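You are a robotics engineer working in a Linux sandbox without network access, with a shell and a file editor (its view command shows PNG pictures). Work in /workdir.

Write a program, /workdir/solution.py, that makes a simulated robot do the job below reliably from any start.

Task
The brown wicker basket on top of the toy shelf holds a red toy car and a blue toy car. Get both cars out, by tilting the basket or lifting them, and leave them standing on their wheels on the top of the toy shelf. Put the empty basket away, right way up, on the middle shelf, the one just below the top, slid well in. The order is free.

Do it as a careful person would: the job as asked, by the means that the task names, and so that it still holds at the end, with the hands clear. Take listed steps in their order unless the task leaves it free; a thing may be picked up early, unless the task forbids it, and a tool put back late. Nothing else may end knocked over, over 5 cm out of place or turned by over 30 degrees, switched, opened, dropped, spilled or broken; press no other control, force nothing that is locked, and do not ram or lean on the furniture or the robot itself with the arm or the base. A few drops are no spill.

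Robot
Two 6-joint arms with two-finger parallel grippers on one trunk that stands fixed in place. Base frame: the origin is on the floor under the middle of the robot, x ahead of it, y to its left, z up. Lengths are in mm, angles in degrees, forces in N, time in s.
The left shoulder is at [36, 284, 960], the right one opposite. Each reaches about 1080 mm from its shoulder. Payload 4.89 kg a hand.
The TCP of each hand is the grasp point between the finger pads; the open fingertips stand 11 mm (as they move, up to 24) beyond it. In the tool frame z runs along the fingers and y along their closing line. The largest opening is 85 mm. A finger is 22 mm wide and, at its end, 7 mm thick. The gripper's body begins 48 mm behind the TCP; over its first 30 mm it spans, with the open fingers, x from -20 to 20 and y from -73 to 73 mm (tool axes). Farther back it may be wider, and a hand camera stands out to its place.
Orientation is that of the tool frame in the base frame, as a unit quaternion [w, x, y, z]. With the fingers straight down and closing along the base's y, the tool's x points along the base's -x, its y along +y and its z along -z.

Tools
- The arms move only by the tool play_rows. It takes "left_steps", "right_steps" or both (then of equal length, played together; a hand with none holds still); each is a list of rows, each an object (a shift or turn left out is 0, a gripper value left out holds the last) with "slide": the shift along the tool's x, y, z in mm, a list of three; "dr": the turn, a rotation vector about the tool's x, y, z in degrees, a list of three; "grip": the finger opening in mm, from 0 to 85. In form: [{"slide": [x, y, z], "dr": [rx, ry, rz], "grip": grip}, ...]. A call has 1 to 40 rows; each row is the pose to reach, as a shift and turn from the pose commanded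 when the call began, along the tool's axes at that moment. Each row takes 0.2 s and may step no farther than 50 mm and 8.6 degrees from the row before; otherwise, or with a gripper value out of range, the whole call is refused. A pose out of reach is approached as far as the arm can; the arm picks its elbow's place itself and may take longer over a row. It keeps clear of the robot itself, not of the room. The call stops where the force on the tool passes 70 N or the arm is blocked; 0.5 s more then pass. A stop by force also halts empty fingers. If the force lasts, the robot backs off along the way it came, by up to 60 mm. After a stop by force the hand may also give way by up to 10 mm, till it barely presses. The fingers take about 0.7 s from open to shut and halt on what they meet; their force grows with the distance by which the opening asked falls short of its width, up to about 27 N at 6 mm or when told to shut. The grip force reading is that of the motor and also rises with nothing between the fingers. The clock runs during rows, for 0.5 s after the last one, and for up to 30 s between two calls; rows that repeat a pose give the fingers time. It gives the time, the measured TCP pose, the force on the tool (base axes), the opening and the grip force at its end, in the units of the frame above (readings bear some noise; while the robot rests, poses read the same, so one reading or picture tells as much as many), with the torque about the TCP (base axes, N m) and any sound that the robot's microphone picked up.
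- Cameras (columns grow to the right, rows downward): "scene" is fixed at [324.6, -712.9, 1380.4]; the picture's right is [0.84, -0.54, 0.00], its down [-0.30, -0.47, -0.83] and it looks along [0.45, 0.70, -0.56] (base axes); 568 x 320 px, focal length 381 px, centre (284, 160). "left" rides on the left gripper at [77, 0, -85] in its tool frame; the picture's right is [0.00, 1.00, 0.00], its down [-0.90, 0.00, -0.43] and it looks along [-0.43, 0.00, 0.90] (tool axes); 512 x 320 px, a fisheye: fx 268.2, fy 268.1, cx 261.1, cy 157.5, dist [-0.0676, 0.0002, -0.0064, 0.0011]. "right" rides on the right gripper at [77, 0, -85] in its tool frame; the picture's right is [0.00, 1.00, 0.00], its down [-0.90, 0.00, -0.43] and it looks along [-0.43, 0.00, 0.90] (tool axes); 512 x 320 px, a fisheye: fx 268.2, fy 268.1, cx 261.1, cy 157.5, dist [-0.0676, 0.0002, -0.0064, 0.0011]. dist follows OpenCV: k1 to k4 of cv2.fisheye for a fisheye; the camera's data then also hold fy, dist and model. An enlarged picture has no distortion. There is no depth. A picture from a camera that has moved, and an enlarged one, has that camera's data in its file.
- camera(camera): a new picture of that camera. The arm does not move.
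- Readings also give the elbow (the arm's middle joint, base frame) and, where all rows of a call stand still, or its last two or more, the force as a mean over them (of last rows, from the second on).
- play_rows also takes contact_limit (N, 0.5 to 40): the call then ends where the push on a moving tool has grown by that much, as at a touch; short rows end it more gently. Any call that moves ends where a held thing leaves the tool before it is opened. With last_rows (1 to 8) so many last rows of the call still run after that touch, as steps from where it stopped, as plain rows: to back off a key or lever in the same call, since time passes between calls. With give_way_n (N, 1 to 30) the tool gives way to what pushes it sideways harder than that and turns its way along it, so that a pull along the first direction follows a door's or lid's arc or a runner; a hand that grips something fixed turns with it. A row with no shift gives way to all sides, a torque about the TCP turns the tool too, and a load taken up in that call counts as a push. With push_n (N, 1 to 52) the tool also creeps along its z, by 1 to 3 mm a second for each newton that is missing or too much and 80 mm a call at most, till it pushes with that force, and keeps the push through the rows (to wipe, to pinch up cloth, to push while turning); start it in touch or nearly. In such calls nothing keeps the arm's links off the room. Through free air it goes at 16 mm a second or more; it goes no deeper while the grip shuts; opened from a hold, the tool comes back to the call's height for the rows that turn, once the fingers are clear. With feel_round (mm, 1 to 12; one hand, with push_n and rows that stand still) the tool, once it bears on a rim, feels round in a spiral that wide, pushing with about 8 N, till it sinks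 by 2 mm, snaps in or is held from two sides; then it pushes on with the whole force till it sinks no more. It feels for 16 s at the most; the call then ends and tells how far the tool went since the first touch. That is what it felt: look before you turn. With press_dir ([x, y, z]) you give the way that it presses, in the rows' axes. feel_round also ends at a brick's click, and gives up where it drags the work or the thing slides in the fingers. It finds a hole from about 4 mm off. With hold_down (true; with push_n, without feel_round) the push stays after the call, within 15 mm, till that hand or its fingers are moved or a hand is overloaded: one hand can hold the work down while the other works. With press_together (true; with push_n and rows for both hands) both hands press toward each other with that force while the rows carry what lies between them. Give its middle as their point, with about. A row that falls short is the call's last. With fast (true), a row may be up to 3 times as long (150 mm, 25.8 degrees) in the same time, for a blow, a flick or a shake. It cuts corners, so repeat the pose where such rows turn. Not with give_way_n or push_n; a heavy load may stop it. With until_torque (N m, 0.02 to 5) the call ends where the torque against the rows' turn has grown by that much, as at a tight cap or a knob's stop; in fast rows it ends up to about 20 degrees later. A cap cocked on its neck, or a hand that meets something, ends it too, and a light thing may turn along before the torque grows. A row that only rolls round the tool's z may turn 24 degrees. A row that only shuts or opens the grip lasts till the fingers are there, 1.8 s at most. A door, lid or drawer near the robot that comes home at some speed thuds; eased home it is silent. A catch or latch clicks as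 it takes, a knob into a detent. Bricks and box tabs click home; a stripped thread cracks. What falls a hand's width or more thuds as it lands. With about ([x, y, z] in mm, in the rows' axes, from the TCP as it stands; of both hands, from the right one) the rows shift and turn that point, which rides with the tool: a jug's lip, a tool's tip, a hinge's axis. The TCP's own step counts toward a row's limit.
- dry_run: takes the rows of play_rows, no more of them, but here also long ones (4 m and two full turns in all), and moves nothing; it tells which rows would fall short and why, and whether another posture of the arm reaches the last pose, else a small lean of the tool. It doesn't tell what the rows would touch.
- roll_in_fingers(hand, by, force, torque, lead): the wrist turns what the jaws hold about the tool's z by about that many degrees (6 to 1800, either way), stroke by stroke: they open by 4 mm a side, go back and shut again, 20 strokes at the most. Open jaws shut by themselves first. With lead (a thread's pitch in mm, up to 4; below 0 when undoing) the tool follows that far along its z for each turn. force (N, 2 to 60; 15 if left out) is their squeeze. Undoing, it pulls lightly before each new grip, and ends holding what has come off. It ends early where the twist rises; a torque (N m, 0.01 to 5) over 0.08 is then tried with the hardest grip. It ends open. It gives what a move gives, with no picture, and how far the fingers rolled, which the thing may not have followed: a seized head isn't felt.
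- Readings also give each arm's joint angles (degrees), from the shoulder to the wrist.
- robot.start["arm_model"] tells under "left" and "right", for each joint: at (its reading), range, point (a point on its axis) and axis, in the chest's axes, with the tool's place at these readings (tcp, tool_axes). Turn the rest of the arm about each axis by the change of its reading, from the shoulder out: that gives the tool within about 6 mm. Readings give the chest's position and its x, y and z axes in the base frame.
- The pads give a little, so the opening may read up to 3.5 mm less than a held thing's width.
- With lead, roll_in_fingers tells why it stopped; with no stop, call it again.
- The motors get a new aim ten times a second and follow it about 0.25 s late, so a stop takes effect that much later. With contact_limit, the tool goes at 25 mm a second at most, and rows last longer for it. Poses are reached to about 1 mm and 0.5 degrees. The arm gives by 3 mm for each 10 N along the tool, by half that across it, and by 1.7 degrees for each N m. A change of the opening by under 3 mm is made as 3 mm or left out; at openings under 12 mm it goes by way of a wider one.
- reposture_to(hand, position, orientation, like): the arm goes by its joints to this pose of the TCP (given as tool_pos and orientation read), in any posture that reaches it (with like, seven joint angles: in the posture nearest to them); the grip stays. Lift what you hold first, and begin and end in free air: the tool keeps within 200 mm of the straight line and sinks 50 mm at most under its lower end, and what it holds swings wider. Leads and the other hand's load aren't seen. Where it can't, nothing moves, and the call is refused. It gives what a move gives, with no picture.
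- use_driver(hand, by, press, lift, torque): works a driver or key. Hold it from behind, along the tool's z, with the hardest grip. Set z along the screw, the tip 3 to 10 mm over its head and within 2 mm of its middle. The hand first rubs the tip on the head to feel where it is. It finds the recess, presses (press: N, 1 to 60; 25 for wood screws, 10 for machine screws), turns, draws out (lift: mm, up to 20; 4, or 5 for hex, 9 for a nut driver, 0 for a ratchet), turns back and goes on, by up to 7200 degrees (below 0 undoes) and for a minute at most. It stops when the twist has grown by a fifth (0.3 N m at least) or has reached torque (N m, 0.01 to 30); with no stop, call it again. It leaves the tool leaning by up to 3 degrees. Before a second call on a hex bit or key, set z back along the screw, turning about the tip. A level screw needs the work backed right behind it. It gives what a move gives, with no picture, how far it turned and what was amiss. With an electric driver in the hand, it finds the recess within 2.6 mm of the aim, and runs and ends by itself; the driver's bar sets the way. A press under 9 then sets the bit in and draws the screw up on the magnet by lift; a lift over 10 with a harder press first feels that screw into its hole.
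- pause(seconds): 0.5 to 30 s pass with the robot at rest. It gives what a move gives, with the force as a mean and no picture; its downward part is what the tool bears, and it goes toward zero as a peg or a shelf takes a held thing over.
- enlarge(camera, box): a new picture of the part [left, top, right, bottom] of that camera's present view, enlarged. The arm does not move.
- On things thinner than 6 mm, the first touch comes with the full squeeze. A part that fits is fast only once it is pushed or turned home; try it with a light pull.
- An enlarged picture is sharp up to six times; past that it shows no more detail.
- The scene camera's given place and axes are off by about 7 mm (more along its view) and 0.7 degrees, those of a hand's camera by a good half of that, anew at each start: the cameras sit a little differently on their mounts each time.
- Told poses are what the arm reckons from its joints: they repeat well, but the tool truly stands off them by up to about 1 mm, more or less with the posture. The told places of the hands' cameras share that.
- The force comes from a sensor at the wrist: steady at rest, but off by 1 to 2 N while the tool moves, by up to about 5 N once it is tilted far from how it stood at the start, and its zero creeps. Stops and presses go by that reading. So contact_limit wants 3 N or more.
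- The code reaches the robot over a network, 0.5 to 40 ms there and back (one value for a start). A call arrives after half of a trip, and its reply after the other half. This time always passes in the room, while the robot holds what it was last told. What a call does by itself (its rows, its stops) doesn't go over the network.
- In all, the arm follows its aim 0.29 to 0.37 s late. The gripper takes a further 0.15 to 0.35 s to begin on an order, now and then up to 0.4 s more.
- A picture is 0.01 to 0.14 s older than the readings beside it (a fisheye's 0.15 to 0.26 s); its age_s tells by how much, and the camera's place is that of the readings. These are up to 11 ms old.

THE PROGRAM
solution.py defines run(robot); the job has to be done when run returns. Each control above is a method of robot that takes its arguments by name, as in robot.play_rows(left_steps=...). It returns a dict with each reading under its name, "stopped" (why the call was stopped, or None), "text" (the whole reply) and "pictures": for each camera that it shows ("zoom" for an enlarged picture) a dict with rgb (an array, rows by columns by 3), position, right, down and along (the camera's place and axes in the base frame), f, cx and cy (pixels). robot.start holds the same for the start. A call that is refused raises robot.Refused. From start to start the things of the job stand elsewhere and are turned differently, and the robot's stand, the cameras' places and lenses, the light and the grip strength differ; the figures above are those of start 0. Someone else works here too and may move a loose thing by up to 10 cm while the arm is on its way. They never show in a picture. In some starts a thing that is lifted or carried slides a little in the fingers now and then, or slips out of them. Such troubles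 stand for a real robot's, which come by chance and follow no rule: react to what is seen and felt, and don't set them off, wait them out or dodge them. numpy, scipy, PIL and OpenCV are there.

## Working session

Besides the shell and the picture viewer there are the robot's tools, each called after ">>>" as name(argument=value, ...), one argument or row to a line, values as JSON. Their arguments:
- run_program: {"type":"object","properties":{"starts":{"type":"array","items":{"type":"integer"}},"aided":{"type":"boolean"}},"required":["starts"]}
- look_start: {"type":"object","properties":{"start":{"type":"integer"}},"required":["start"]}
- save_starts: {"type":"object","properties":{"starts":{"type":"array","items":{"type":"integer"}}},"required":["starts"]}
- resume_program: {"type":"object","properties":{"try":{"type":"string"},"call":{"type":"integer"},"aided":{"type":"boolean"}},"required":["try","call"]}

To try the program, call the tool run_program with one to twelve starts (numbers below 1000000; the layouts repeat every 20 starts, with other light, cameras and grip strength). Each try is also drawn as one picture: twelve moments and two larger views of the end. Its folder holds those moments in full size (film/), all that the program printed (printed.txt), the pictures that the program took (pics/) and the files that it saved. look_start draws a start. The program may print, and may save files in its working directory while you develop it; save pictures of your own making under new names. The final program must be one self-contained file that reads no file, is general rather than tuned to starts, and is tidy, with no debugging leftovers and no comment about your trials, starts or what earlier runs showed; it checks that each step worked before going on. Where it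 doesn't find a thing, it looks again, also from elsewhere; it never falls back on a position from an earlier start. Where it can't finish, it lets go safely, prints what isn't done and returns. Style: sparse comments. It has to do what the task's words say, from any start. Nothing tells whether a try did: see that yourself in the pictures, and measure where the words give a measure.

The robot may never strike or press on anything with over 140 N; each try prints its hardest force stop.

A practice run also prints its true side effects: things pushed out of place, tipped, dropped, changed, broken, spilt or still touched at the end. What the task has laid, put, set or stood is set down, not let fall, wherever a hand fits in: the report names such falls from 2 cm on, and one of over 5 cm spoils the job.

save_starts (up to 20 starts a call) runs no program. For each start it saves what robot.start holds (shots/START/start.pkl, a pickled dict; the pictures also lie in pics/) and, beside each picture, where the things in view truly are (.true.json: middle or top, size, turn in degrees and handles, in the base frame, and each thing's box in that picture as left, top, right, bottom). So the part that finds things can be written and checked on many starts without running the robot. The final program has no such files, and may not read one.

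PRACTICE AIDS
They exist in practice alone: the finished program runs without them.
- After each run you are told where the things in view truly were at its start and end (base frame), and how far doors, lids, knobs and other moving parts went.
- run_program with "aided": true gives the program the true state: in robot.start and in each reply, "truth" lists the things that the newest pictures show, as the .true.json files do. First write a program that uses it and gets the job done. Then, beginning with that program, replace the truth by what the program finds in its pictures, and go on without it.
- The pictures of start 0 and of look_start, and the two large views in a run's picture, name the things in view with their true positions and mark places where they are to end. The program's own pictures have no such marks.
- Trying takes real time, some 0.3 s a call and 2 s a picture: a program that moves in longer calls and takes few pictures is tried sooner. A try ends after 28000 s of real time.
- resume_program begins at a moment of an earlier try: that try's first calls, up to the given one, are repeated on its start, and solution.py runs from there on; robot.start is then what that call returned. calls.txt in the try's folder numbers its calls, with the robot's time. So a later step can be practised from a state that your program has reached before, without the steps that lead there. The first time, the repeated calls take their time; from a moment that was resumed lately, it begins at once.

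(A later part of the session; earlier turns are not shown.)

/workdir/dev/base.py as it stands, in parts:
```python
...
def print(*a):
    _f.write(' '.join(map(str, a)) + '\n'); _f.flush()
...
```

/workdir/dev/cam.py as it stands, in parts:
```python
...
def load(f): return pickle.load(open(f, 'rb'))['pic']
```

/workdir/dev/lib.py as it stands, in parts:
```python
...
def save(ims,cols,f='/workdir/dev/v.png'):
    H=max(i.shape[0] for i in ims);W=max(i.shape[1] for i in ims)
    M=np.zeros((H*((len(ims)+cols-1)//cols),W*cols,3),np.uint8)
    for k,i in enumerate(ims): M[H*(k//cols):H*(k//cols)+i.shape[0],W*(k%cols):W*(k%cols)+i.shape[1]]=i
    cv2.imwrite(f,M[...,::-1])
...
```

View /workdir/runs/031_start301/film.png

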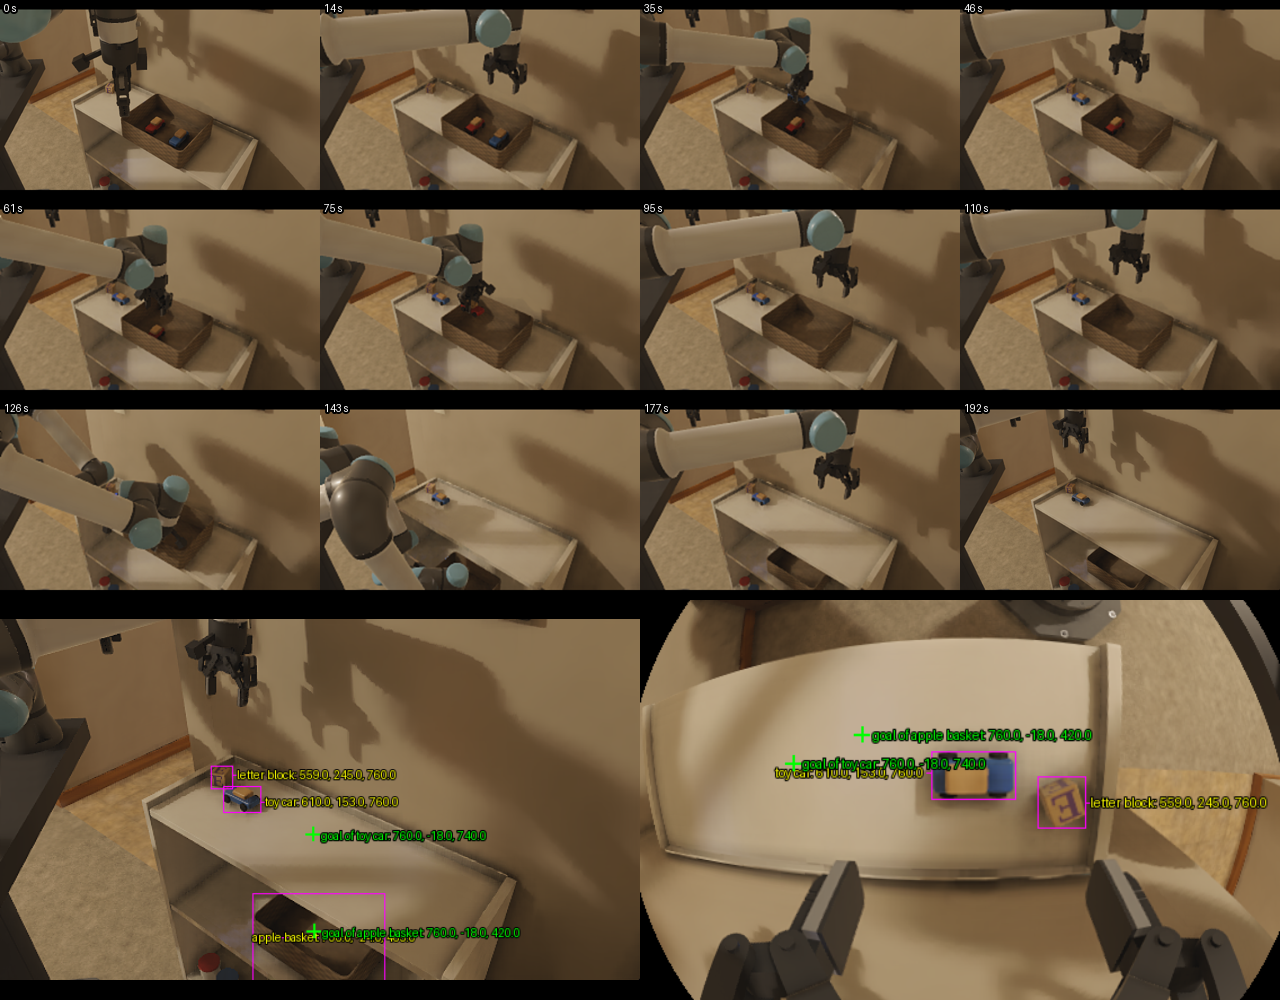

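```bash
cd /workdir; ls runs/031_start301/pics | head -80; wc -l src/*.py; cat src/f_*.py | head -700
```

```text
000_left.json
000_left.png
000_right.json
000_right.png
000_scene.json
000_scene.png
002_left.json
002_left.png
005_right.json
005_right.png
009_right.json
009_right.png
013_right.json
013_right.png
016_right.json
016_right.png
018_right.json
018_right.png
027_right.json
027_right.png
030_right.json
030_right.png
034_right.json
034_right.png
038_right.json
038_right.png
042_right.json
042_right.png
045_right.json
045_right.png
047_right.json
047_right.png
054_right.json
054_right.png
057_right.json
057_right.png
060_right.json
060_right.png
062_right.json
062_right.png
064_right.json
064_right.png
067_right.json
067_right.png
069_right.json
069_right.png
071_right.json
071_right.png
074_right.json
074_right.png
076_right.json
076_right.png
079_right.json
079_right.png
083_left.json
083_left.png
084_right.json
084_right.png
086_left.json
086_left.png
087_right.json
087_right.png
108_right.json
108_right.png
114_right.json
114_right.png
116_right.json
116_right.png
119_right.json
119_right.png
121_right.json
121_right.png
123_right.json
123_right.png
125_right.json
125_right.png
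128_right.json
128_right.png
130_right.json
130_right.png
  153 src/a_head.py
  257 src/b_see.py
   33 src/c_find.py
  161 src/d_cars.py
  152 src/e_arm.py
  604 src/f_job.py
   39 src/g_run.py
 1399 total


class Scene:
    """What is known of the shelf and the things on it, and the free moves that it takes to know it."""

    def __init__(self, robot):
        self.arms = Arms(robot)
        self.poses, self.level, self.cars, self.clutter = {}, TOP, {}, []

    @property
    def shelf(self):
        return Frame.flat(self.poses['shelf'])

    @property
    def basket(self):
        return Frame.flat(self.poses['basket'], self.level) if 'basket' in self.poses else None

    def obstacles(self, *without):
        """Frame and boxes of all but the things named. 'floor' is the shelf's top and the basket's bottom."""
        floor = 'floor' not in without
        things = {'shelf': (self.shelf, SHELF[1 - floor:] + WALLS + self.clutter),
                  'stand': (Frame.flat((0, 0, 0)), STAND), 'basket': (self.basket, BASKET[:4 + floor]),
                  **{colour: (car, CAR) for colour, car in self.cars.items()}}
        return [thing for name, thing in things.items() if name not in without and thing[0] is not None]

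    def route(self, hand, goal, opening):
        """A way through free air, straight, over the top or in front of the shelf, or None."""
        def detour(pose, x, z):
            drawn = self.shelf.axes[:, 0] * min(x - self.shelf.into(pose.origin)[0], 0)
            return [pose.moved(drawn) if pose.origin[2] < TOP else pose.raised(z), pose.raised(z).moved(drawn)]

        start, other, routes = self.arms.aim[hand], other_hand(hand), []
        lanes = ((999, 0), (999, 900), (999, 980), (-230, 0), (-300, 0), (-230, 900), (-300, 900), (-230, 980))
        swings = (False, True) if angle_between(start.axes, goal.axes) > 100 else (False,)
        for (x, z), long_way in itertools.product(lanes, swings):
            out, back = detour(start, x, z), detour(goal, x, z)[::-1]
            half = between(out[-1], back[0], .5)
            bends = out + [Frame(half.origin, turn('z', 180) @ half.axes)] * long_way + back
            path = line(start, [p for p in bends if changed(p, start, 1, 1) and changed(p, goal, 1, 1)] + [goal], 36)
            room = np.minimum(clearance(hand, [start] + path, opening, self.obstacles()),
                              gap_between({hand: [start] + path, other: [self.arms.aim[other]]}))
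            routes.append((room.min() - min(room[0], room[-1], 18), room.min() - min(room[0], room[-1], 0), path))
            if routes[-1][0] > -1:
                break
        _, margin, path = max(routes, key=lambda route: route[0])
        return path if margin > -3 else None

    def travel(self, hand, goal, opening=85, path=None):
        path = path or self.route(hand, goal, opening)
        if path is None:
            raise Trouble(f'no free way for the {hand} hand')
        if not self.arms.play({hand: path}, opening) and changed(self.arms.aim[hand], goal, 30, 20):
            raise Trouble(f'the {hand} hand was stopped on its way')

    def park(self, hand):
        goal = Frame((340, 330 if hand == 'left' else -330, 1080), DOWN)
        if np.linalg.norm(self.arms.aim[hand].origin - goal.origin) > 20:
            self.travel(hand, goal)

    def viewpoint(self, hand, x, y, distance=340):
        """A tool pose from which the hand's camera looks down at this place of the shelf's top, or None."""
        for tilt in (14, 21, 28, 35, 42):
            axes = pointing(self.shelf.yaw, tilt - 23)
            eye = self.shelf.out([x, y, TOP + 50] + distance * turn('y', -tilt) @ UP)
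            pose = Frame(eye - axes @ LENS, axes)
            if clearance(hand, [pose], 85, self.obstacles())[0] > 8:
                return pose
        return None

    def look_down(self, x, y, hands=('right', 'left')):
        for hand in hands:
            pose = self.viewpoint(hand, x, y)
            if pose is not None:
                other = other_hand(hand)
                if gap_between({hand: [pose], other: [self.arms.aim[other]]})[0] < 40:
                    self.park(other)
                self.travel(hand, pose)
                return self.arms.view(hand)
        raise Trouble('no place to look at the shelf from')

    def survey(self):
        pictures = self.arms.readings['pictures']
        views = [self.arms.view(name, pictures[name]) for name in HANDS + ('scene',)]
        for x, pitch in ((430, 0), (380, 20), (0, 0)):
            align_on_fingers(views)
            self.poses['shelf'], share = find_shelf(views)
            if share > .45:
                break
            if not x:
                raise Trouble('the shelf was not found')
            self.arms.go({hand: Frame((x, y, 1150), pointing(0, pitch)) for hand, y in zip(HANDS, (170, -250))})
            views = [self.arms.view(name) for name in HANDS + ('scene',)]
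        close = [self.look_down(0, 210, ['left']), self.look_down(-20, -165, ['right'])]
        views = views[:2] + close
        align_on_fingers(views)
        self.poses['shelf'], share = best_fit(views, {}, 'shelf', [self.poses['shelf']], (48, 100))
        if share < .4:
            raise Trouble('the shelf was not found')
        self.poses = fit_scene(views, self.poses, ['shelf'], calibrate=True)
        self.poses['basket'], share = find_basket(close, self.poses['shelf'])
        if share > .5:
            self.poses = fit_scene(views, self.poses, ['shelf', 'basket'], reaches=(4, 3, 3), calibrate=True)
        for view in close:
            view.take_white(self.shelf)
        self.see_clutter(close[0])
        self.park('left')

    def see_clutter(self, view):
        self.clutter = find_clutter(view, self.shelf) or self.clutter

    def see_car(self, view, colour):
        car = find_car(view, colour, self.shelf, self.basket if self.level == TOP else None, self.cars.get(colour))
        if car is not None:
            self.cars[colour] = car
        return car

    def has_moved(self, view, colour):
        car = find_car(view, colour, self.shelf, self.basket, self.cars[colour])
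        return car is not None and changed(car, self.cars[colour], 35, 180)

    def locate_basket(self):
        x, y, _ = self.shelf.into(self.basket.origin)
        for place in ((x, y), (x - 40, y + 80), (-40, -200), (-40, 100)):
            view = self.look_down(*place)
            pose, share = find_basket([view], self.poses['shelf'])
            if share > .5:
                self.poses['basket'] = pose
                if np.linalg.norm(self.shelf.into(self.basket.origin)[:2] - place) > 60:
                    view = self.look_down(*self.shelf.into(self.basket.origin)[:2])
                    self.poses['basket'], _ = best_fit([view], self.poses, 'basket', [pose], (28, 28))
                return view
        raise Trouble('the basket was not found on the top of the shelf')

    def locate_car(self, colour, view=None):
        """Find a car and see the whole of it from nearly above. One that is not found is forgotten."""
        likely = [self.cars.get(colour), self.basket if self.level == TOP else None]
        places = [self.shelf.into(thing.origin)[:2] for thing in likely if thing]
        places += [(-20, 200), (-20, -200), (60, 0), (-90, 0), (60, 300), (60, -300)]
        followed = 0
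        while view or places:
            view = view or self.look_down(*places.pop(0))
            self.see_clutter(view)
            car = self.see_car(view, colour)
            if car is not None:
                shown = view.sample(view.valid, view.project(car.out(CAR_PARTS[:1])), cv2.INTER_NEAREST).mean()
                aside = abs(self.shelf.axes[:, 1] @ (car.origin - view.camera().origin))
                if shown > .9 and aside < 160 or followed > 1:
                    return
                followed += 1
                places.insert(0, self.shelf.into(car.origin)[:2])
            view = None
        self.cars.pop(colour, None)

    def in_basket(self, car):
        return self.level == TOP and self.basket.covers(car.origin, BX, BY)

    def basket_empty(self):
        return not any(map(self.in_basket, self.cars.values()))


class CarMover:
    """Lifts the cars out one at a time, and picks up again one that has slipped or tipped over."""

    def __init__(self, scene):
        self.scene, self.arms, self.stood, self.missed = scene, scene.arms, set(), []

    def stands(self, colour):
        car = self.scene.cars.get(colour)
        return (colour in self.stood and car is not None and car.axes[2, 2] > .9 and not self.scene.in_basket(car)
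                and self.scene.shelf.covers(car.out(CAR_PARTS), DEEP + 5, WIDE + 5).all())

    def floor(self, car):
        return TOP + WICKER * self.scene.in_basket(car)

    def covered(self, car, tool):
        """The share of the car that the basket hides from the camera of a hand at this pose."""
        basket = self.scene.basket
        return hidden(basket.into(tool.out(LENS)), basket.into(car.out(CAR_PARTS[0])), BASKET[:4]).mean()

    def misses(self, tool, distance, angle):
        """How many grasps near this one have failed."""
        return sum(not changed(tool, old, distance, angle) for old in self.missed)

    def grasps(self, colour, hand, firm):
        """Cost and grasp for the best of the grasps for which this hand has room."""
        car, obstacles, rated = self.scene.cars[colour], self.scene.obstacles('floor', colour), []
        for grasp in sorted((g for g in car_grasps(car, self.floor(car)) if g.firm >= firm), key=lambda g: g.cost):
            if len(rated) > 7 and grasp.cost - 12 > rated[7][0]:
                break
            tool, near = grasp.tool, grasp.tool.back(50)
            poses = [tool, tool.back(25), near, near.raised(HOVER), tool.moved(45 * UP), tool.raised(HOVER)]
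            if clearance(hand, poses[::3], grasp.opening, []).min() > 2:
                room = clearance(hand, poses, grasp.opening, obstacles).min()
                if room > 2:
                    cost = grasp.cost + .03 * angle_between(tool.axes, pointing(self.scene.shelf.yaw, 0))
                    cost += 10 * self.covered(car, tool) + 8 * self.misses(tool, 12, 20)
                    rated = sorted(rated + [(cost - 1.5 * min(room, 8), grasp)], key=lambda r: r[0])
        return rated[:8]

    def spots(self, colour):
        """Cost and frame of the places for the car on the shelf's top, the best first.

        A car is best stood along the shelf, where it cannot roll off. A tipped one is set so that it
        falls toward its wheels.
        """
        scene, car = self.scene, self.scene.cars[colour]
        if abs(car.roll) < 150:
            rolls = [0 if abs(car.roll) < 45 else 42 * np.sign(car.roll)]
        else:
            rolls = [180] if scene.in_basket(car) else [137, -137]
        places = scene.shelf.out([(x, y, TOP + 20) for x in range(-60, 61, 15) for y in range(-315, 316, 15)])
        yaws = np.r_[car.yaw, scene.shelf.yaw + np.arange(0, 360, 45)]
        outline = [(x, y, 0) for x in (-45, 0, 45) for y in (-25, 0, 25)]
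        points = places[:, None, None] + np.array([outline @ turn('z', yaw).T for yaw in yaws])
        space = distance_to(points, scene.obstacles('floor', colour)).min(-1)
        cost = .1 * abs(wrap(yaws - car.yaw)) + .03 * np.linalg.norm(places - car.origin, axis=1)[:, None]
        cost += .3 * abs(scene.shelf.into(places)[:, :1] - 15) + .5 * abs(wrap(yaws - scene.shelf.yaw - 90, 180))
        cost -= np.minimum(space, 35)
        if scene.level == TOP:
            away = box_distance(scene.basket.into(points), [((-BX - 300, -BY, 0), (BX, BY, BZ))]).min(-1)
            last = any(self.stands(other) for other in COLOURS if other != colour)
            cost += .4 * abs(away - (55 if last else 180))
            space = np.minimum(space, away - 23)
        order = sorted(np.argwhere(space > 22), key=lambda at: cost[tuple(at)])[:900]
        return [(cost[i, j], resting((*places[i, :2], yaws[j]), turn('x', r), TOP)) for i, j in order for r in rolls]

    def carry_path(self, colour, hand, grasp, track):
        """The way along a track to just over its end, with the car as low as it can pass, or None."""
        load, obstacles = grasp.held.into(CAR_PARTS.reshape(-1, 3)), self.scene.obstacles('floor', colour)
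        levels = [[pose.moved(UP * (TOP + height - pose.out(load)[:, 2].min())) for pose in track]
                  for height in (32, 75, BZ + 30)]
        if clearance(hand, levels[0], 0, []).min() < 2:
            return None
        rooms = []
        for poses in levels:
            passes = distance_to(np.array([pose.out(load) for pose in poses]), obstacles).min(1)
            rooms.append(np.minimum(passes - 20, clearance(hand, poses, grasp.width, obstacles) - 6))
        free = np.array(rooms) > 0
        need = np.where(free.any(0), free.argmax(0), 2)
        need = np.maximum(need[:-1], need[1:])
        need = np.minimum(np.maximum.accumulate(need), np.maximum.accumulate(need[::-1])[::-1])
        if min(min(rooms[level][k:k + 2]) for k, level in enumerate(need)) < -4:
            return None
        stops = [pose for k, level in enumerate(need) for pose in levels[level][k:k + 2]] + [levels[0][-1]]
        return line(track[0], [b for a, b in zip([track[0]] + stops, stops) if changed(a, b, .1, .1)], 32)

    def tracks(self, start, end):
        """Ways to carry a car: turned first, and then kept back from the shelf's front edge if that can be done."""
        shelf, turned = self.scene.shelf, Frame(start.origin, end.axes)
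        half = between(turned, end, .5)
        bow = min(15 - shelf.into(half.origin)[0], .3 * np.linalg.norm(end.origin - start.origin) - 30)
        for shift in (bow, bow / 2, 0) if bow > 10 else (0,):
            yield [start] + line(start, [turned, half.moved(shift * shelf.axes[:, 0]), end], 30)
< truncated lines 342-398 >
....raised(HOVER)]
            if clearance(hand, poses, grasp.width + 16, obstacles).min() > 2:
                if self.take(colour, hand, grasp):
                    path = [arms.aim[hand].moved(step) for step in (2 * UP, shift + 2 * UP, shift)]
                    arms.play({hand: line(arms.aim[hand], path, 10)}, contact_limit=8)
                    self.let_go(hand, grasp.width + 16, 50)
                return True
        return False

    def drag(self, colour):
        """Draw a car into the open with the shut fingers pressed lightly on it."""
        scene, arms, car = self.scene, self.arms, self.scene.cars[colour]
        obstacles = scene.obstacles('floor', colour)
        top = np.r_[car.out([-9, 0, -4])[:2], car.out(CAR_PARTS)[..., 2].max() - 4]
        yaws = (0, -45, 45, -90, 90, 180)
        for shift, pitch, hand, yaw in itertools.product(self.shifts(colour), (0, 15, 30), HANDS[::-1], yaws):
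            touch = Frame(top, pointing(scene.shelf.yaw, pitch) @ turn('z', yaw)).back(finger_tip(0))
            poses = [touch.moved(t * shift + z * UP) for t in (0, .5, 1) for z in (0, 40, 110)]
            if clearance(hand, poses, 0, obstacles).min() > 4:
                scene.park(other_hand(hand))
                scene.travel(hand, poses[2], 0)
                if not arms.go({hand: touch.moved(-14 * UP)}, 10, contact_limit=3):
                    arms.go({hand: arms.aim[hand].moved(shift)}, 8, push_n=5)
                arms.go({hand: arms.aim[hand].raised(HOVER + 10)}, 25)
                return True
        return False

    def take(self, colour, hand, grasp):
        """Go down in steps, looking after each, and shut the fingers only if the car is where it was."""
        scene, arms, car = self.scene, self.arms, self.scene.cars[colour]
        hold, planned = car.inverse() @ grasp.tool, car
        doubts = self.misses(grasp.tool, 25, 180)
        scene.park(other_hand(hand))
        above = grasp.tool.back(50).raised(HOVER)
        path = scene.route(hand, above, grasp.opening)
        if path is None:
            self.missed.append(grasp.tool)
            return False
        scene.travel(hand, above, grasp.opening, path)
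        for distance, slack in ((50, 9), (22, 7), (0, 5)):
            if not arms.go({hand: (car @ hold).back(distance)}, 20, contact_limit=4):
                break
            seen = scene.see_car(arms.view(hand), colour)
            if seen is not None and seen.axes[:, 0] @ car.axes[:, 0] < 0:
                seen = seen @ Frame.flat((0, 0, 180))  # its two ends are easily mistaken for each other
            poor_view = doubts > 1 or self.covered(car, arms.aim[hand]) > .4
            if seen is None:
                if not poor_view:
                    break
            elif poor_view or seen.axes[2] @ car.axes[2] < .99:
                if changed(seen, car, 12 + 3 * doubts, 30):
                    break
            elif changed(seen, car, slack, 12) or changed(seen, planned, 10, 12):
                break
            else:
                car = seen
            scene.cars[colour] = car
        else:
            arms.grip([hand], grasp.width - 8)
            if arms.holds(hand, grasp.width - 7, grasp.width + 14):
                return True
        self.missed.append(grasp.tool)
        self.let_go(hand, grasp.opening, max(50 - distance, 0))
        return False

    def let_go(self, hand, opening, distance):
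        self.arms.grip([hand], opening)
        near = self.arms.aim[hand].back(distance)
        self.arms.play({hand: line(self.arms.aim[hand], [near, near.raised(HOVER)], 25)})

    def put(self, colour, hand, grasp):
        """Returns whether the car was still in the fingers when it touched down, right way up."""
        scene, arms = self.scene, self.arms
        choice = self.choose_spot(colour, hand, grasp, arms.aim[hand])
        if choice is None:
            self.missed.append(grasp.tool)
            return False
        _, spot, path = choice
        lifted = int(np.argmax([round(pose.origin[2]) for pose in path])) + 1
        parts = [part for part in (path[:lifted], path[lifted:]) if part]
        arrived = all(arms.play({hand: part}) and arms.holds(hand, 20, 60) for part in parts)
        if arms.holds(hand, 20, 60):
            drop = arms.aim[hand].origin[2] - (spot @ grasp.held).origin[2] + 8
            arms.go({hand: arms.aim[hand].moved(-drop * UP)}, 10, contact_limit=4)
        scene.cars[colour] = spot
        return arrived and arms.holds(hand, 20, 60) and spot.axes[2, 2] > .9

    def move(self, colour, hand, grasp):
        if not self.take(colour, hand, grasp):
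            return False
        self.stood.discard(colour)
        if self.put(colour, hand, grasp):
            self.stood.add(colour)
        self.let_go(hand, grasp.width + 16, 50)
        self.scene.see_car(self.arms.view(hand), colour)
        return True

    def look(self):
        """The colours of the cars that are seen and not yet stood on the top."""
        scene = self.scene
        view = scene.locate_basket() if scene.level == TOP else None
        for colour in COLOURS:
            if not self.stands(colour) or view is None or scene.has_moved(view, colour):
                scene.locate_car(colour, view)
        return [colour for colour in scene.cars if not self.stands(colour)]

    def run(self):
        """Stand the cars on the top. One for which the empty basket leaves no room is left for later."""
        scene, fruitless = self.scene, 0
        for tried in range(25):
            left = self.look()[::-1 if tried % 2 else 1]
            if not left:
                return
            plan = self.plan(left)
            if (plan is None or fruitless > 2) and scene.level == TOP and scene.basket_empty():
                return
            fruitless += 1
            if fruitless % 4 == 0 and any(map(self.drag, plan[:1] if plan else left)):
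                continue
            if plan is None:
                if not any(free(colour) for free in (self.slide, self.drag) for colour in left):
                    raise Trouble(f'no hand can get at the {left[0]} car')
            elif self.move(*plan):
                fruitless = 0
        if self.look():
            raise Trouble('the cars could not be taken and set down')


class BasketMover:
    """Carries the basket by its front and left walls to the edge of the middle shelf, then pushes it in."""
    SET_DOWN, LET_GO = -145, -95

    def __init__(self, scene):
        self.scene, self.arms = scene, scene.arms

    @staticmethod
    def holds(side):
        """Cost, tool frame in the basket's frame and length of the approach, for the ways to pinch a wall."""
        for lean, along, way in itertools.product((0, 15, 30, 45), (-60, -30, 0), (1, -1)):
            c, s = np.cos(np.radians(lean)), np.sin(np.radians(lean))
            z = BZ - min(48 * c - 20 * s - 6, 34)
            if side == 'left' and way > 0:
                yield .15 * lean - .08 * along, Frame((along, BY - 3, z), turn('y', -lean) @ DOWN), 72 / c
            elif side == 'front':
                axes = turn('z', 90 * way) @ turn('y', -lean) @ DOWN
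                yield .3 * lean - .05 * along, Frame((3 - BX, along * way, z), axes), 72 / c

    def at(self, x, y, z):
        return self.scene.shelf @ Frame.flat((x, y, 0), z)

    def way(self, y):
        """The basket's poses from where it stands to over the edge of the middle shelf."""
        lifted = self.scene.basket.moved(30 * UP)
        out = lifted.moved(self.scene.shelf.axes[:, 0] * (-200 - self.scene.shelf.into(lifted.origin)[0]))
        return [lifted, out, self.at(-292, y, TOP + 30), self.at(-292, y, 600), self.at(-200, y, MIDDLE + 55),
                self.at(self.SET_DOWN, y, MIDDLE + 45)]

    def options(self, hand, side, y):
        basket, obstacles, rated = self.scene.basket, self.scene.obstacles('basket'), []
        way = line(basket, self.way(y) + [self.at(self.SET_DOWN, y, MIDDLE)], 60)
        last = self.at(self.LET_GO if side == 'front' else self.SET_DOWN, y, MIDDLE)
        for cost, hold, approach in self.holds(side):
            poses = [(basket @ hold).back(approach)] + [pose @ hold for pose in [basket] + way]
            ends = [last @ hold, (last @ hold).back(approach)]
            if clearance(hand, poses + ends, 40, []).min() > 3:
                swept = np.concatenate([hold.back(d).out(hand_points(40)) for d in range(0, 80, 12)])
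                room = clearance(hand, poses + ends, 40, obstacles).min()
                if box_distance(swept, BASKET).min() > 3 and room > 0:
                    rated.append((cost, room, hold, approach, poses))
        return rated

    def plan(self):
        """Where along the shelf the basket goes, and for each hand its hold and the length of its approach."""
        plans = []
        for y in (-110, -30, -170, 60):
            for a, b in itertools.product(self.options('left', 'left', y), self.options('right', 'front', y)):
                room = min(a[1], b[1], gap_between({'left': a[4], 'right': b[4]}).min())
                if room > 0:
                    plans.append((a[0] + b[0] - min(room, 25), y, {'left': a[2:4], 'right': b[2:4]}))
            if plans and y != -110:
                break
        for y, hand in itertools.product((-60, 60, -170), ('right', 'left')):
            if not plans:
                plans = [(cost - min(room, 25), y, {hand: (hold, approach)})
                         for cost, room, hold, approach, _ in self.options(hand, 'front', y) if abs(hold.origin[1]) < 1]
        if not plans:
            raise Trouble('no way to carry the basket')
        return min(plans, key=lambda plan: plan[0])[1:]

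    def holding(self, hands):
        return [hand for hand in hands if self.arms.holds(hand, 2.5, 12)]

    def take(self, holds):
        """Go down in steps, looking after each, and shut the fingers only if the basket is where it was."""
        scene, arms, planned = self.scene, self.arms, self.scene.basket
        for hand in set(HANDS) - set(holds):
            scene.park(hand)
        for hand in sorted(holds, reverse=True):
            scene.travel(hand, (planned @ holds[hand][0]).back(holds[hand][1]), 40)
        for part in (1, .5, 0):
            free = part == 1 or arms.go({hand: (scene.basket @ hold).back(approach * part)
                                         for hand, (hold, approach) in holds.items()}, 20, contact_limit=5)
            if not free:
                break
            if part:
                views = [arms.view(hand) for hand in holds]
                scene.poses['basket'], share = best_fit(views, scene.poses, 'basket', [scene.poses['basket']], (12, 12))
                if share < .3 or changed(scene.basket, planned, 12, 4):
                    break
        else:
            arms.grip(holds, 0)
            if len(self.holding(holds)) == len(holds):
                return True
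        self.let_go(holds, 1 - part)
        return False

    def let_go(self, holds, part=1):
        self.arms.grip(holds, 40)
        self.arms.go({hand: self.arms.aim[hand].back(approach * part) for hand, (_, approach) in holds.items()}, 20)

    def now(self, holds):
        hand = max(holds)
        return self.arms.aim[hand] @ holds[hand][0].inverse()

    def move(self, holds, goals, step=20, **options):
        path = line(self.now(holds), goals, step)
        return self.arms.play({hand: [pose @ hold for pose in path] for hand, (hold, _) in holds.items()}, **options)

    def carry(self, y, holds):
        """Returns whether the basket has left the top."""
        scene, way = self.scene, self.way(y)
        if not self.move(holds, way[:1], 10) or len(self.holding(holds)) < len(holds):
            self.move(holds, [scene.basket], 10, contact_limit=5)
            self.let_go(holds)
            return False
        for goal in way[1:]:
            for _ in range(3):
                if not self.holding(holds) or self.move(holds, [goal]):
                    break
        if not self.holding(holds):
            raise Trouble('the basket slipped out of the fingers')
        self.move(holds, [self.at(self.SET_DOWN, y, MIDDLE - 2)], 10, contact_limit=4)
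        front = {max(holds): holds[max(holds)]}
        scene.level, scene.poses['basket'] = MIDDLE, np.r_[self.now(holds).origin[:2], scene.shelf.yaw]
        if len(holds) > 1:
            self.let_go({'left': holds['left']})
        self.move(front, [self.now(front).moved(scene.shelf.axes[:, 0] * (self.LET_GO - self.SET_DOWN))], 10)
        scene.poses['basket'][:2] = self.now(front).origin[:2]
        self.let_go(front)
        return True

    def push_poses(self, hand):
        """A rating, and tool poses to look at the basket on the middle shelf from, to begin the push and to end it."""
        scene, rated = self.scene, []
        x, y, _ = scene.shelf.into(scene.basket.origin)
        for pitch, back in itertools.product((35, 45, 55), (-280, -250, -220)):
            axes = pointing(0, pitch)
            tip = (hand_points(85) @ axes[0]).max()
            places = ((back, 170), (min(x - BX - tip - 25, -160), 55), (DEEP - 2 * BX - tip + 2, 55))
            poses = [scene.shelf @ Frame((depth, y, MIDDLE + height), axes) for depth, height in places]
            room = clearance(hand, line(poses[0], poses, 40), 85, scene.obstacles('basket')).min()
            rated.append((min(room, 20) - .2 * pitch - .05 * back, poses))
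        return max(rated, key=lambda r: r[0])

    def push(self):
        scene, arms = self.scene, self.arms
        hand = max(HANDS, key=lambda hand: self.push_poses(hand)[0] + 15 * (hand == 'right'))
        scene.park(other_hand(hand))
        for pushes in range(4):
            scene.travel(hand, self.push_poses(hand)[1][0])
            views = [arms.view(hand)]
            pose, share = best_fit(views, scene.poses, 'basket', [scene.poses['basket']], (130, 110), MIDDLE)
            if share > .35:
                scene.poses['basket'] = pose
                outline = scene.shelf.into(scene.basket.out(corners((-BX, -BY, 0), (BX, BY, BZ))))
                if pushes and outline[:, 0].min() > 12 - DEEP:
                    return
            elif pushes > 1:
                break
            _, start, end = self.push_poses(hand)[1]
            scene.travel(hand, start)
            arms.go({hand: end}, 20, contact_limit=8)
            inward = scene.shelf.axes[:, 0]
            depth = DEEP - BX + 2 + inward @ (arms.aim[hand].origin - end.origin)
            scene.poses['basket'][:2] += inward[:2] * (depth - scene.shelf.into(scene.basket.origin)[0])
            arms.go({hand: start}, 25)
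        raise Trouble('the basket is not seen well in on the middle shelf')

    def run(self):
        for _ in range(6):
            self.scene.locate_basket()
            y, holds = self.plan()
            if self.take(holds) and self.carry(y, holds):
                return self.push()
        raise Trouble('no firm hold on the basket')
```

```bash
cd /workdir; sed -n 240,305p src/f_job.py; cat src/g_run.py; cat src/e_arm.py
```

```text
        need = np.maximum(need[:-1], need[1:])
        need = np.minimum(np.maximum.accumulate(need), np.maximum.accumulate(need[::-1])[::-1])
        if min(min(rooms[level][k:k + 2]) for k, level in enumerate(need)) < -4:
            return None
        stops = [pose for k, level in enumerate(need) for pose in levels[level][k:k + 2]] + [levels[0][-1]]
        return line(track[0], [b for a, b in zip([track[0]] + stops, stops) if changed(a, b, .1, .1)], 32)

    def tracks(self, start, end):
        """Ways to carry a car: turned first, and then kept back from the shelf's front edge if that can be done."""
        shelf, turned = self.scene.shelf, Frame(start.origin, end.axes)
        half = between(turned, end, .5)
        bow = min(15 - shelf.into(half.origin)[0], .3 * np.linalg.norm(end.origin - start.origin) - 30)
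        for shift in (bow, bow / 2, 0) if bow > 10 else (0,):
            yield [start] + line(start, [turned, half.moved(shift * shelf.axes[:, 0]), end], 30)

    def choose_spot(self, colour, hand, grasp, start, limit=np.inf):
        """Cost, frame and way for the best place that the hand can bring the car to, or None."""
        spots = [spot for spot in self.spots(colour) if spot[0] < limit]
        if not spots:
            return None
        obstacles, opening, blocked = self.scene.obstacles('floor', colour), grasp.width + 16, []
        tools = [spot @ grasp.held for _, spot in spots]
        above = [tool.raised(HOVER - 10) for tool in tools]
        reach = np.minimum(clearance(hand, tools, 85, []), clearance(hand, above, 85, []))
        for k in np.flatnonzero(reach > 8)[:300]:
            tool, (cost, spot) = tools[k], spots[k]
            if sum(angle_between(tool.axes, axes) < 5 for axes in blocked) > 1:
                continue
            poses = [tool, tool.back(50), tool.moved(50 * UP), above[k]]
            above_floor = tool.out(hand_points(opening))[:, 2].min() > TOP
            if above_floor and clearance(hand, poses, opening, obstacles).min() > 8:
                for track in self.tracks(start, tool):
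                    path = self.carry_path(colour, hand, grasp, track)
                    if path is not None:
                        return cost, spot, path
                blocked.append(tool.axes)
        return None

    def options(self, colours, firm):
        options = [(cost + 4 * (hand == 'left'), colour, hand, grasp)
                   for colour in colours for hand in HANDS for cost, grasp in self.grasps(colour, hand, firm)]
        return sorted(options, key=lambda option: option[0])

    def plan(self, colours):
        """The best (colour, hand, grasp), with the place to set the car down reckoned in, or None."""
        best, least = None, np.inf
        for cost, colour, hand, grasp in self.options(colours, True):
            choice = self.choose_spot(colour, hand, grasp, grasp.tool, (least - cost) / .3)
            if choice is not None:
                best, least = (colour, hand, grasp), cost + .3 * choice[0] - 1
        return best

    def shifts(self, colour):
        """Short level moves that bring a car into the open, the best first."""
        scene, car, rated = self.scene, self.scene.cars[colour], []
        obstacles, body = scene.obstacles('floor', colour), car.out(CAR_PARTS.reshape(-1, 3))
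        middle = scene.basket.origin if scene.in_basket(car) else scene.shelf.origin
        for angle, length in itertools.product(range(0, 360, 20), (30, 55, 80)):
            shift = length * turn('z', angle)[:, 0]
            space = [distance_to(body + t * shift, obstacles).min() for t in (0, .25, .5, .75, 1)]
            on_top = scene.shelf.covers(car.origin + shift, DEEP - 55, WIDE)
            if min(space[1:]) > min(space[0], 8) - 1 and (on_top or scene.in_basket(car)):
                rated.append((.4 * np.linalg.norm(car.origin + shift - middle) - min(space[-1], 60), shift))
        return [shift for _, shift in sorted(rated, key=lambda r: r[0])]

    def slide(self, colour):


def release(scene):
    """Lower whatever the hands still hold till it touches, let it go and take the hands away."""
    arms = scene.arms
    hands = [hand for hand in HANDS if arms.holds(hand, 2.5, 70)]
    if hands:
        drop = (min(arms.aim[hand].origin[2] for hand in hands) - 30) * UP
        arms.go({hand: arms.aim[hand].moved(-drop) for hand in hands}, 20, contact_limit=4)
        for hand in hands:
            arms.grip([hand], min(arms.opening(hand) + 25, 85))
        arms.go({hand: arms.aim[hand].back(70) for hand in hands}, 20, contact_limit=8)


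def attempt(scene, step):
    """Returns whether the step worked. Whatever goes wrong in it, the hands let go safely."""
    try:
        step()
        return True
    except Exception as trouble:
        print(f'Trouble: {trouble}.')
        release(scene)
        return False


def run(robot):
    scene = Scene(robot)
    cars, put_away = CarMover(scene), False
    if attempt(scene, scene.survey):
        attempt(scene, cars.run)
        if 'basket' in scene.poses and scene.basket_empty():
            put_away = attempt(scene, BasketMover(scene).run)
            attempt(scene, cars.run)
    undone = [f'the {colour} car is not stood on the top' for colour in COLOURS if not cars.stands(colour)]
    undone += ['the basket is not put away'] * (not put_away)
    if undone:
        print(f'Not done: {", ".join(undone)}.')
    else:
        print('Done: both cars stand on the top, the basket is on the middle shelf.')


def arm_spheres(hand, origin, axes):
    """Centres and radii of spheres round an arm at these tool poses, and its margin to the joint limits."""
    side = 1 if hand == 'right' else -1
    base, z = np.array([60., -420. * side, 960.]), axes[..., 2]
    wrist3 = origin - 242 * z
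    d = wrist3 - base
    span = np.hypot(d[:, 0], d[:, 1])
    pan = np.arctan2(d[:, 1], d[:, 0]) - side * np.arcsin(np.minimum(134 / span, 1))
    ahead = np.stack([np.cos(pan), np.sin(pan), 0 * pan], -1)
    across = np.cross(UP, ahead)
    link = np.cross(z, across)
    bend = np.linalg.norm(link, axis=-1)
    link /= bend[:, None]
    wrist2 = wrist3 - 100 * link
    out, rise = ((wrist2 - base) * ahead).sum(-1), wrist2[:, 2] - base[2]
    stretch = np.hypot(out, rise)
    lift = np.arctan2(out, rise) - np.arccos(np.clip((stretch ** 2 + 425 ** 2 - 392 ** 2) / (850 * stretch), -1, 1))
    upper = 425 * (np.sin(lift)[:, None] * ahead + np.cos(lift)[:, None] * UP)
    roll = np.degrees(np.arctan2((link * axes[..., 1]).sum(-1), -(link * axes[..., 0]).sum(-1)))
    inward = across * side
    elbow, wrist1 = base + upper + 7 * inward, wrist2 - 127 * inward
    spheres = [(base + 138 * inward + upper * t, 62) for t in (.25, .5, .75, 1)]
    spheres += [(elbow + 65 * inward, 62), (elbow, 66)]
    spheres += [(elbow + (wrist1 - elbow) * t - 12 * inward, 58) for t in (.15, .3, .45, .6, .75, .88)]
    spheres += [(wrist1 - 25 * inward, 50), (wrist1 + 30 * inward, 48), (wrist2 - 45 * inward, 46),
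                (wrist2 - 25 * link, 50), (wrist2 + 40 * link, 46), (wrist3 - 25 * z, 50)]
    spheres += [(wrist3 + t * z, r) for t, r in ((15, 46), (50, 43), (85, 40), (115, 38))]
    margin = np.minimum.reduce([808 - stretch, stretch - 150, span - 170, (168 - abs(roll)) * 4,
                                (108 - np.degrees(lift)) * 4, (bend - .25) * 200])
    return np.stack([c for c, _ in spheres], 1), np.array([r for _, r in spheres]), margin


def surface(boxes):
    points = []
    for lo, hi in boxes:
        steps = [np.linspace(a, b, int((b - a) / (8 if hi[2] > -45 else 16)) + 2) for a, b in zip(lo, hi)]
        points.append(np.stack(np.meshgrid(*steps), -1).reshape(-1, 3))
    points = np.concatenate(points)
    return points[box_distance(points, boxes) > -.5]


@functools.lru_cache(None)
def hand_points(opening):
    """Points on the gripper and its camera, in the tool frame."""
    body = surface(finger_boxes(opening) + [((-56, -22, -124), (66, 22, -100)), ((-56, -22, -100), (-20, 22, -80))])
    return np.r_[body, Frame((82, 0, -98), turn('y', -25.5)).out(surface([((-18,) * 3, (18,) * 3)]))]


def clearance(hand, poses, opening, obstacles):
    """For each tool pose, the room that is left: to the obstacles (frame, boxes) and to the arm's limits."""
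    origin, axes = np.array([p.origin for p in poses]), np.array([p.axes for p in poses])
    centres, radii, room = arm_spheres(hand, origin, axes)
    points = origin[:, None] + hand_points(opening) @ axes.transpose(0, 2, 1)
    for frame, boxes in obstacles:
        room = np.minimum(room, (box_distance(frame.into(centres), boxes) - radii).min(1) - 12)
        near = box_distance(frame.into(origin), boxes) < 200
        if near.any():
            room[near] = np.minimum(room[near], box_distance(frame.into(points[near]), boxes).min(1))
    return room


def body_spheres(hand, poses):
    origin, axes = np.array([p.origin for p in poses]), np.array([p.axes for p in poses])
    centres, radii, _ = arm_spheres(hand, origin, axes)
    parts = np.array([(82, 0, -98, 26), (-38, 0, -100, 30), (0, 45, -65, 34), (0, -45, -65, 34), (0, 0, -70, 34),
                      (0, 28, -10, 30), (0, -28, -10, 30)], float)
    on_hand = origin[:, None] + parts[:, :3] @ axes.transpose(0, 2, 1)
    return np.concatenate([centres, on_hand], 1), np.r_[radii, parts[:, 3]]


def gap_between(poses):
    """The room between the two arms, for lists of poses by hand."""
    (a, ra), (b, rb) = (body_spheres(hand, poses[hand]) for hand in HANDS)
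    return (np.linalg.norm(a[:, :, None] - b[:, None], axis=-1) - ra[:, None] - rb).min((1, 2)) - 25


def between(a, b, t):
    swing = Rotation.from_matrix(a.axes.T @ b.axes).as_rotvec()
    return Frame(a.origin + t * (b.origin - a.origin), a.axes @ Rotation.from_rotvec(t * swing).as_matrix())


def line(start, goals, step):
    """Poses from the start through the goals, a step apart at most."""
    poses = []
    for a, b in zip([start] + goals, goals):
        n = int(max(np.linalg.norm(b.origin - a.origin) / step, angle_between(a.axes, b.axes) / min(8, step / 4))) + 1
        poses += [between(a, b, (k + 1) / n) for k in range(n)]
    return poses


def pointing(yaw, pitch):
    """Tool axes with the fingers down, pitched away from the robot, and the camera on the robot's side."""
    return turn('z', yaw) @ turn('y', -pitch) @ DOWN


def row(move, grip):
    swing = Rotation.from_matrix(move.axes).as_rotvec(degrees=True)
    return {'slide': move.origin.tolist(), 'dr': swing.tolist(), **({} if grip is None else {'grip': grip})}


class Arms:
    def __init__(self, robot):
        self.robot, self.readings = robot, robot.start
        self.aim = {hand: self.pose(hand) for hand in HANDS}
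        self.mounts, self.whites = {name: np.zeros(6) for name in HANDS + ('scene',)}, {}

    def pose(self, hand):
        q = self.readings[hand + '_orientation']
        return Frame(self.readings[hand + '_tool_pos'], Rotation.from_quat([*q[1:], q[0]]).as_matrix())

    def opening(self, hand):
        return self.readings[hand + '_opening']

    def holds(self, hand, least, most):
        return least < self.opening(hand) < most and self.readings[hand + '_gripper_force'] > 12

    def view(self, name, picture=None):
        picture = picture or self.robot.camera(camera=name)['pictures'][name]
        own = (self.pose(name), self.opening(name)) if name in HANDS else ()
        view = View(name, picture, self.mounts, self.whites, *own)
        for hand in HANDS:
            if hand != name:
                centres, radii = body_spheres(hand, [self.pose(hand)])
                view.mask_spheres(centres[0], radii)
        return view

    def play(self, paths, grip=None, **options):
        """Move along lists of poses by hand. Returns whether the hands got to the end."""
        for first in range(0, max(map(len, paths.values())), 40):
            steps = {hand + '_steps': [row(self.aim[hand].inverse() @ pose, grip) for pose in path[first:first + 40]]
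                     for hand, path in paths.items()}
            self.readings = self.robot.play_rows(**steps, **options)
            arrived = not self.readings['stopped']
            for hand, path in paths.items():
                goal = path[first:first + 40][-1]
                reached = not self.readings['stopped'] and np.linalg.norm(self.pose(hand).origin - goal.origin) < 8
                self.aim[hand] = goal if reached else self.pose(hand)
                arrived &= reached
            if not arrived:
                return False
        return True

    def go(self, goals, step=40., **options):
        """Move straight to a pose for each hand named."""
        n = max(len(line(self.aim[hand], [goal], step)) for hand, goal in goals.items())
        return self.play({hand: [between(self.aim[hand], goal, (k + 1) / n) for k in range(n)]
                          for hand, goal in goals.items()}, **options)

    def grip(self, hands, opening):
        self.play({hand: [self.aim[hand]] for hand in hands}, opening)
```

```bash
cd /workdir; python3 - <<'E'
from PIL import Image, ImageDraw
import json
names=['042','045','047','054','057','060']
W,H=512,320
im=Image.new('RGB',(W*3,H*2))
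for i,n in enumerate(names):
    p=Image.open(f'runs/031_start301/pics/{n}_right.png').convert('RGB')
    ImageDraw.Draw(p).text((5,5),n,fill=(255,255,0))
    im.paste(p,((i%3)*W,(i//3)*H))
    j=json.load(open(f'runs/031_start301/pics/{n}_right.json'))
    print(n,j.get('position'),j.get('along'))
im.save('dev/v.png')
E
ls runs/031_start301/film; cat dev/z_dev.py; cat dev/mk.sh
```

```text
042 [692.9, -172.7, 906.5] [0.3065, 0.3076, -0.9008]
045 [693.8, -172.0, 878.6] [0.3068, 0.3073, -0.9008]
047 [694.8, -173.2, 856.9] [0.3003, 0.3122, -0.9013]
054 [689.9, -21.6, 1005.8] [-0.3008, 0.3051, -0.9035]
057 [740.7, -164.8, 1119.8] [0.1992, 0.1994, -0.9595]
060 [553.3, -10.1, 1120.1] [0.2003, 0.1982, -0.9595]
00_0s.png
01_14s.png
02_35s.png
03_46s.png
04_61s.png
05_75s.png
06_95s.png
07_110s.png
08_126s.png
09_143s.png
10_177s.png
11_192s.png


# ---- development logging
import pickle, time, traceback, sys
_log = None
def log(*a):
    _log.write(' '.join(map(str, a)) + '\n'); _log.flush()
np.set_printoptions(precision=1, suppress=True, linewidth=220)
_state = {'n': 0, 'scene': None, 'call': 0}
def _loc(p):
    sc = _state['scene']
    return np.round(sc.shelf.into(p) if sc and 'shelf' in sc.poses else np.array(p)).astype(int)
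def _brief(T):
    sc = _state['scene']; y = sc.shelf.yaw if sc and 'shelf' in sc.poses else 0
    return '; '.join(f"{t['name'].split()[-1]} {_loc(t['centre'])} {wrap(t['yaw'] - y - 90 * ('car' in t['name'])):.0f} t{t['tilt']:.0f}" for t in T or [] if 'tilt' in t and any(k in t['name'] for k in ('car', 'basket')))
class _Robot:
    def __init__(s, robot): s.r = robot; s.start = robot.start; s.Refused = robot.Refused
    def camera(s, camera):
        r = s.r.camera(camera=camera); _state['call'] += 1; A = _state['scene'].arms; sc = _state['scene']
        pickle.dump({'cam': camera, 'tag': sys._getframe(2).f_code.co_name, 'pic': r['pictures'][camera], 'truth': r.get('truth'), 'mounts': dict(A.mounts), 'whites': dict(A.whites), 'poses': dict(sc.poses), 'level': sc.level, 'clutter': sc.clutter,
                     'readings': {k: v for k, v in A.readings.items() if k not in ('pictures', 'truth', 'text')}}, open(f"v{_state['call']:03d}.pkl", 'wb'))
        log(f"{_state['call']:3d} cam {camera} #", _brief(r.get('truth')))
        return r
    def pause(s, **kw):
        _state['call'] += 1; log(f"{_state['call']:3d} pause"); return s.r.pause(**kw)
    def play_rows(s, **kw):
        inject = False
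        if os.path.exists('/workdir/dev/drop.txt') and any(sys._getframe(k).f_code.co_name == 'put' for k in range(2, 5)) and 'contact_limit' not in kw:
            rng = _state.setdefault('rng', np.random.default_rng(int(s.start['pictures']['left']['rgb'].sum())))
            key = next(k for k in kw if k.endswith('_steps')); rows = kw[key]; z0 = _state['scene'].arms.aim[key[:-6]].origin[2]
            if z0 > 860 and _state['n'] < 2 and rng.random() < .8:
                k = int(rng.integers(0, min(7, len(rows)))); _state['n'] += 1; inject = True
                kw[key] = [dict(r_, grip=50) if i >= k else r_ for i, r_ in enumerate(rows[:k + 4])]
        r = s.r.play_rows(**kw); _state['call'] += 1
        if inject: r = dict(r, stopped='held thing injected')
        who = [f.f_code.co_name for f in (sys._getframe(k) for k in (1, 2, 3, 4))][1:]
        who = next((w for w in who if w not in ('go', 'grip', 'move', 'back_off')), '') + ('/grip' if who[0] == 'grip' else '')
        for h in HANDS:
            if h + '_steps' in kw:
                log(f"{_state['call']:3d} {who} {h[0]} t{r['t']:.0f}", _loc(r[h + '_tool_pos']), 'F', np.round(r[h + '_wrist_force']).astype(int), 'o', r[h + '_opening'], round(r[h + '_gripper_force']), (r['stopped'] or '')[:75])
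        return r
def _wrap(owner, name, show):
    f = owner[name] if isinstance(owner, dict) else getattr(owner, name)
    def g(*a, **k):
        t = time.time(); r = f(*a, **k); log('     ', name, show(r, *a), f'({time.time() - t:.1f}s)'); return r
    owner.__setitem__(name, g) if isinstance(owner, dict) else setattr(owner, name, g)
def _fr(c):
    return None if c is None else f"{_loc(c.origin)} {wrap(c.yaw - _state['scene'].shelf.yaw):.0f} roll {np.degrees(np.arctan2(c.axes[2, 1], c.axes[2, 2])):.0f}"
def _eu(f): return np.round(Rotation.from_matrix(f.axes @ DOWN.T).as_euler('ZXY', degrees=True))
_wrap(globals(), 'find_car', lambda r, v, c, *a: f'{c} {_fr(r)}')
_wrap(globals(), 'best_fit', lambda r, v, p, n, *a: f'{n} {r[0] if n == "shelf" else _fr(Frame.flat(r[0]))} {r[1]:.2f}')
_wrap(CarMover, 'drag', lambda r, s, c: f'{c} {r}')
_wrap(CarMover, 'slide', lambda r, s, c: f'{c} {r}')
_wrap(CarMover, 'plan', lambda r, *a: r and f'{r[0]} {r[1]} cost {r[2].cost:.1f} o {r[2].opening} firm {r[2].firm} {_loc(r[2].tool.origin)} {_eu(_state["scene"].shelf.inverse() @ r[2].tool)}')
_wrap(CarMover, 'put', lambda r, s, c, *a: f'{r} {_fr(s.scene.cars[c])}')
_wrap(BasketMover, 'plan', lambda r, *a: f'{r[0]} ' + str({h: (v[0].origin, _eu(v[0])) for h, v in r[1].items()}).replace('array', ''))
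_init = Scene.__init__
def _new(s, robot): _init(s, robot); _state['scene'] = s
Scene.__init__ = _new
_run = run
def run(robot):
    global _log
    _log = open('log.txt', 'w')
    pickle.dump(dict(robot.start), open('start.pkl', 'wb'))
    try: _run(_Robot(robot))
    except Exception: log(traceback.format_exc()); raise
    if 'truth' in robot.start:
        T = [t for c in ('scene', 'right', 'left') for t in robot.camera(camera=c)['truth']]
        log('END', _brief(list({str(t): t for t in T}.values())))


import os
if os.path.exists('/workdir/dev/resume.txt'):
    def _survey(s):
        d = pickle.load(open('/workdir/runs/' + open('/workdir/dev/resume.txt').read().strip(), 'rb'))
        s.poses, s.level = d['poses'], d['level']; s.arms.mounts.update(d['mounts']); s.arms.whites.update(d.get('whites') or pickle.load(open('/workdir/dev/white.pkl', 'rb'))['runs/' + open('/workdir/dev/resume.txt').read().split('/')[0]]); s.clutter = d.get('clutter', [])
    Scene.survey = _survey

_inj = open('/workdir/dev/inject.txt').read() if os.path.exists('/workdir/dev/inject.txt') else ''
if 'basket_off' in _inj:
    _plan = BasketMover.plan
    def _plan2(s):
        if not _state.get('off'):
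            _state['off'] = 1; rng = np.random.default_rng(int(s.arms.robot.start['pictures']['left']['rgb'].sum()))
            a = rng.uniform(0, 360); d = rng.uniform(15, 100) * turn('z', a)[:2, 0]
            loc = s.scene.shelf.into(np.r_[s.scene.poses['basket'][:2] + d, 0]); loc = np.clip(loc, [-110, -230, 0], [15, -60, 0])
            new = s.scene.shelf.out(loc)[:2]; log('      INJECT basket off by', (new - s.scene.poses['basket'][:2]) @ s.scene.shelf.axes[:2, :2])
            s.scene.poses['basket'] = np.r_[new, s.scene.poses['basket'][2]]
        return _plan(s)
    BasketMover.plan = _plan2
if 'one_hand' in _inj:
    _move = BasketMover.move
    def _move2(s, holds, goals, *a, **k):
        _state['moves'] = _state.get('moves', 0) + 1; rng = np.random.default_rng(int(s.arms.robot.start['pictures']['left']['rgb'].sum()))
        if _state['moves'] == rng.integers(2, 6):
            h = HANDS[rng.integers(2)]; log('      INJECT open', h); s.arms.grip([h], 30)
        return _move(s, holds, goals, *a, **k)
    BasketMover.move = _move2
#!/bin/bash
cd /workdir; cat src/[a-y]_*.py ${@} > solution.py; python3 -m pyflakes solution.py 2>/dev/null; python3 -c "exec(open('solution.py').read())"
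```

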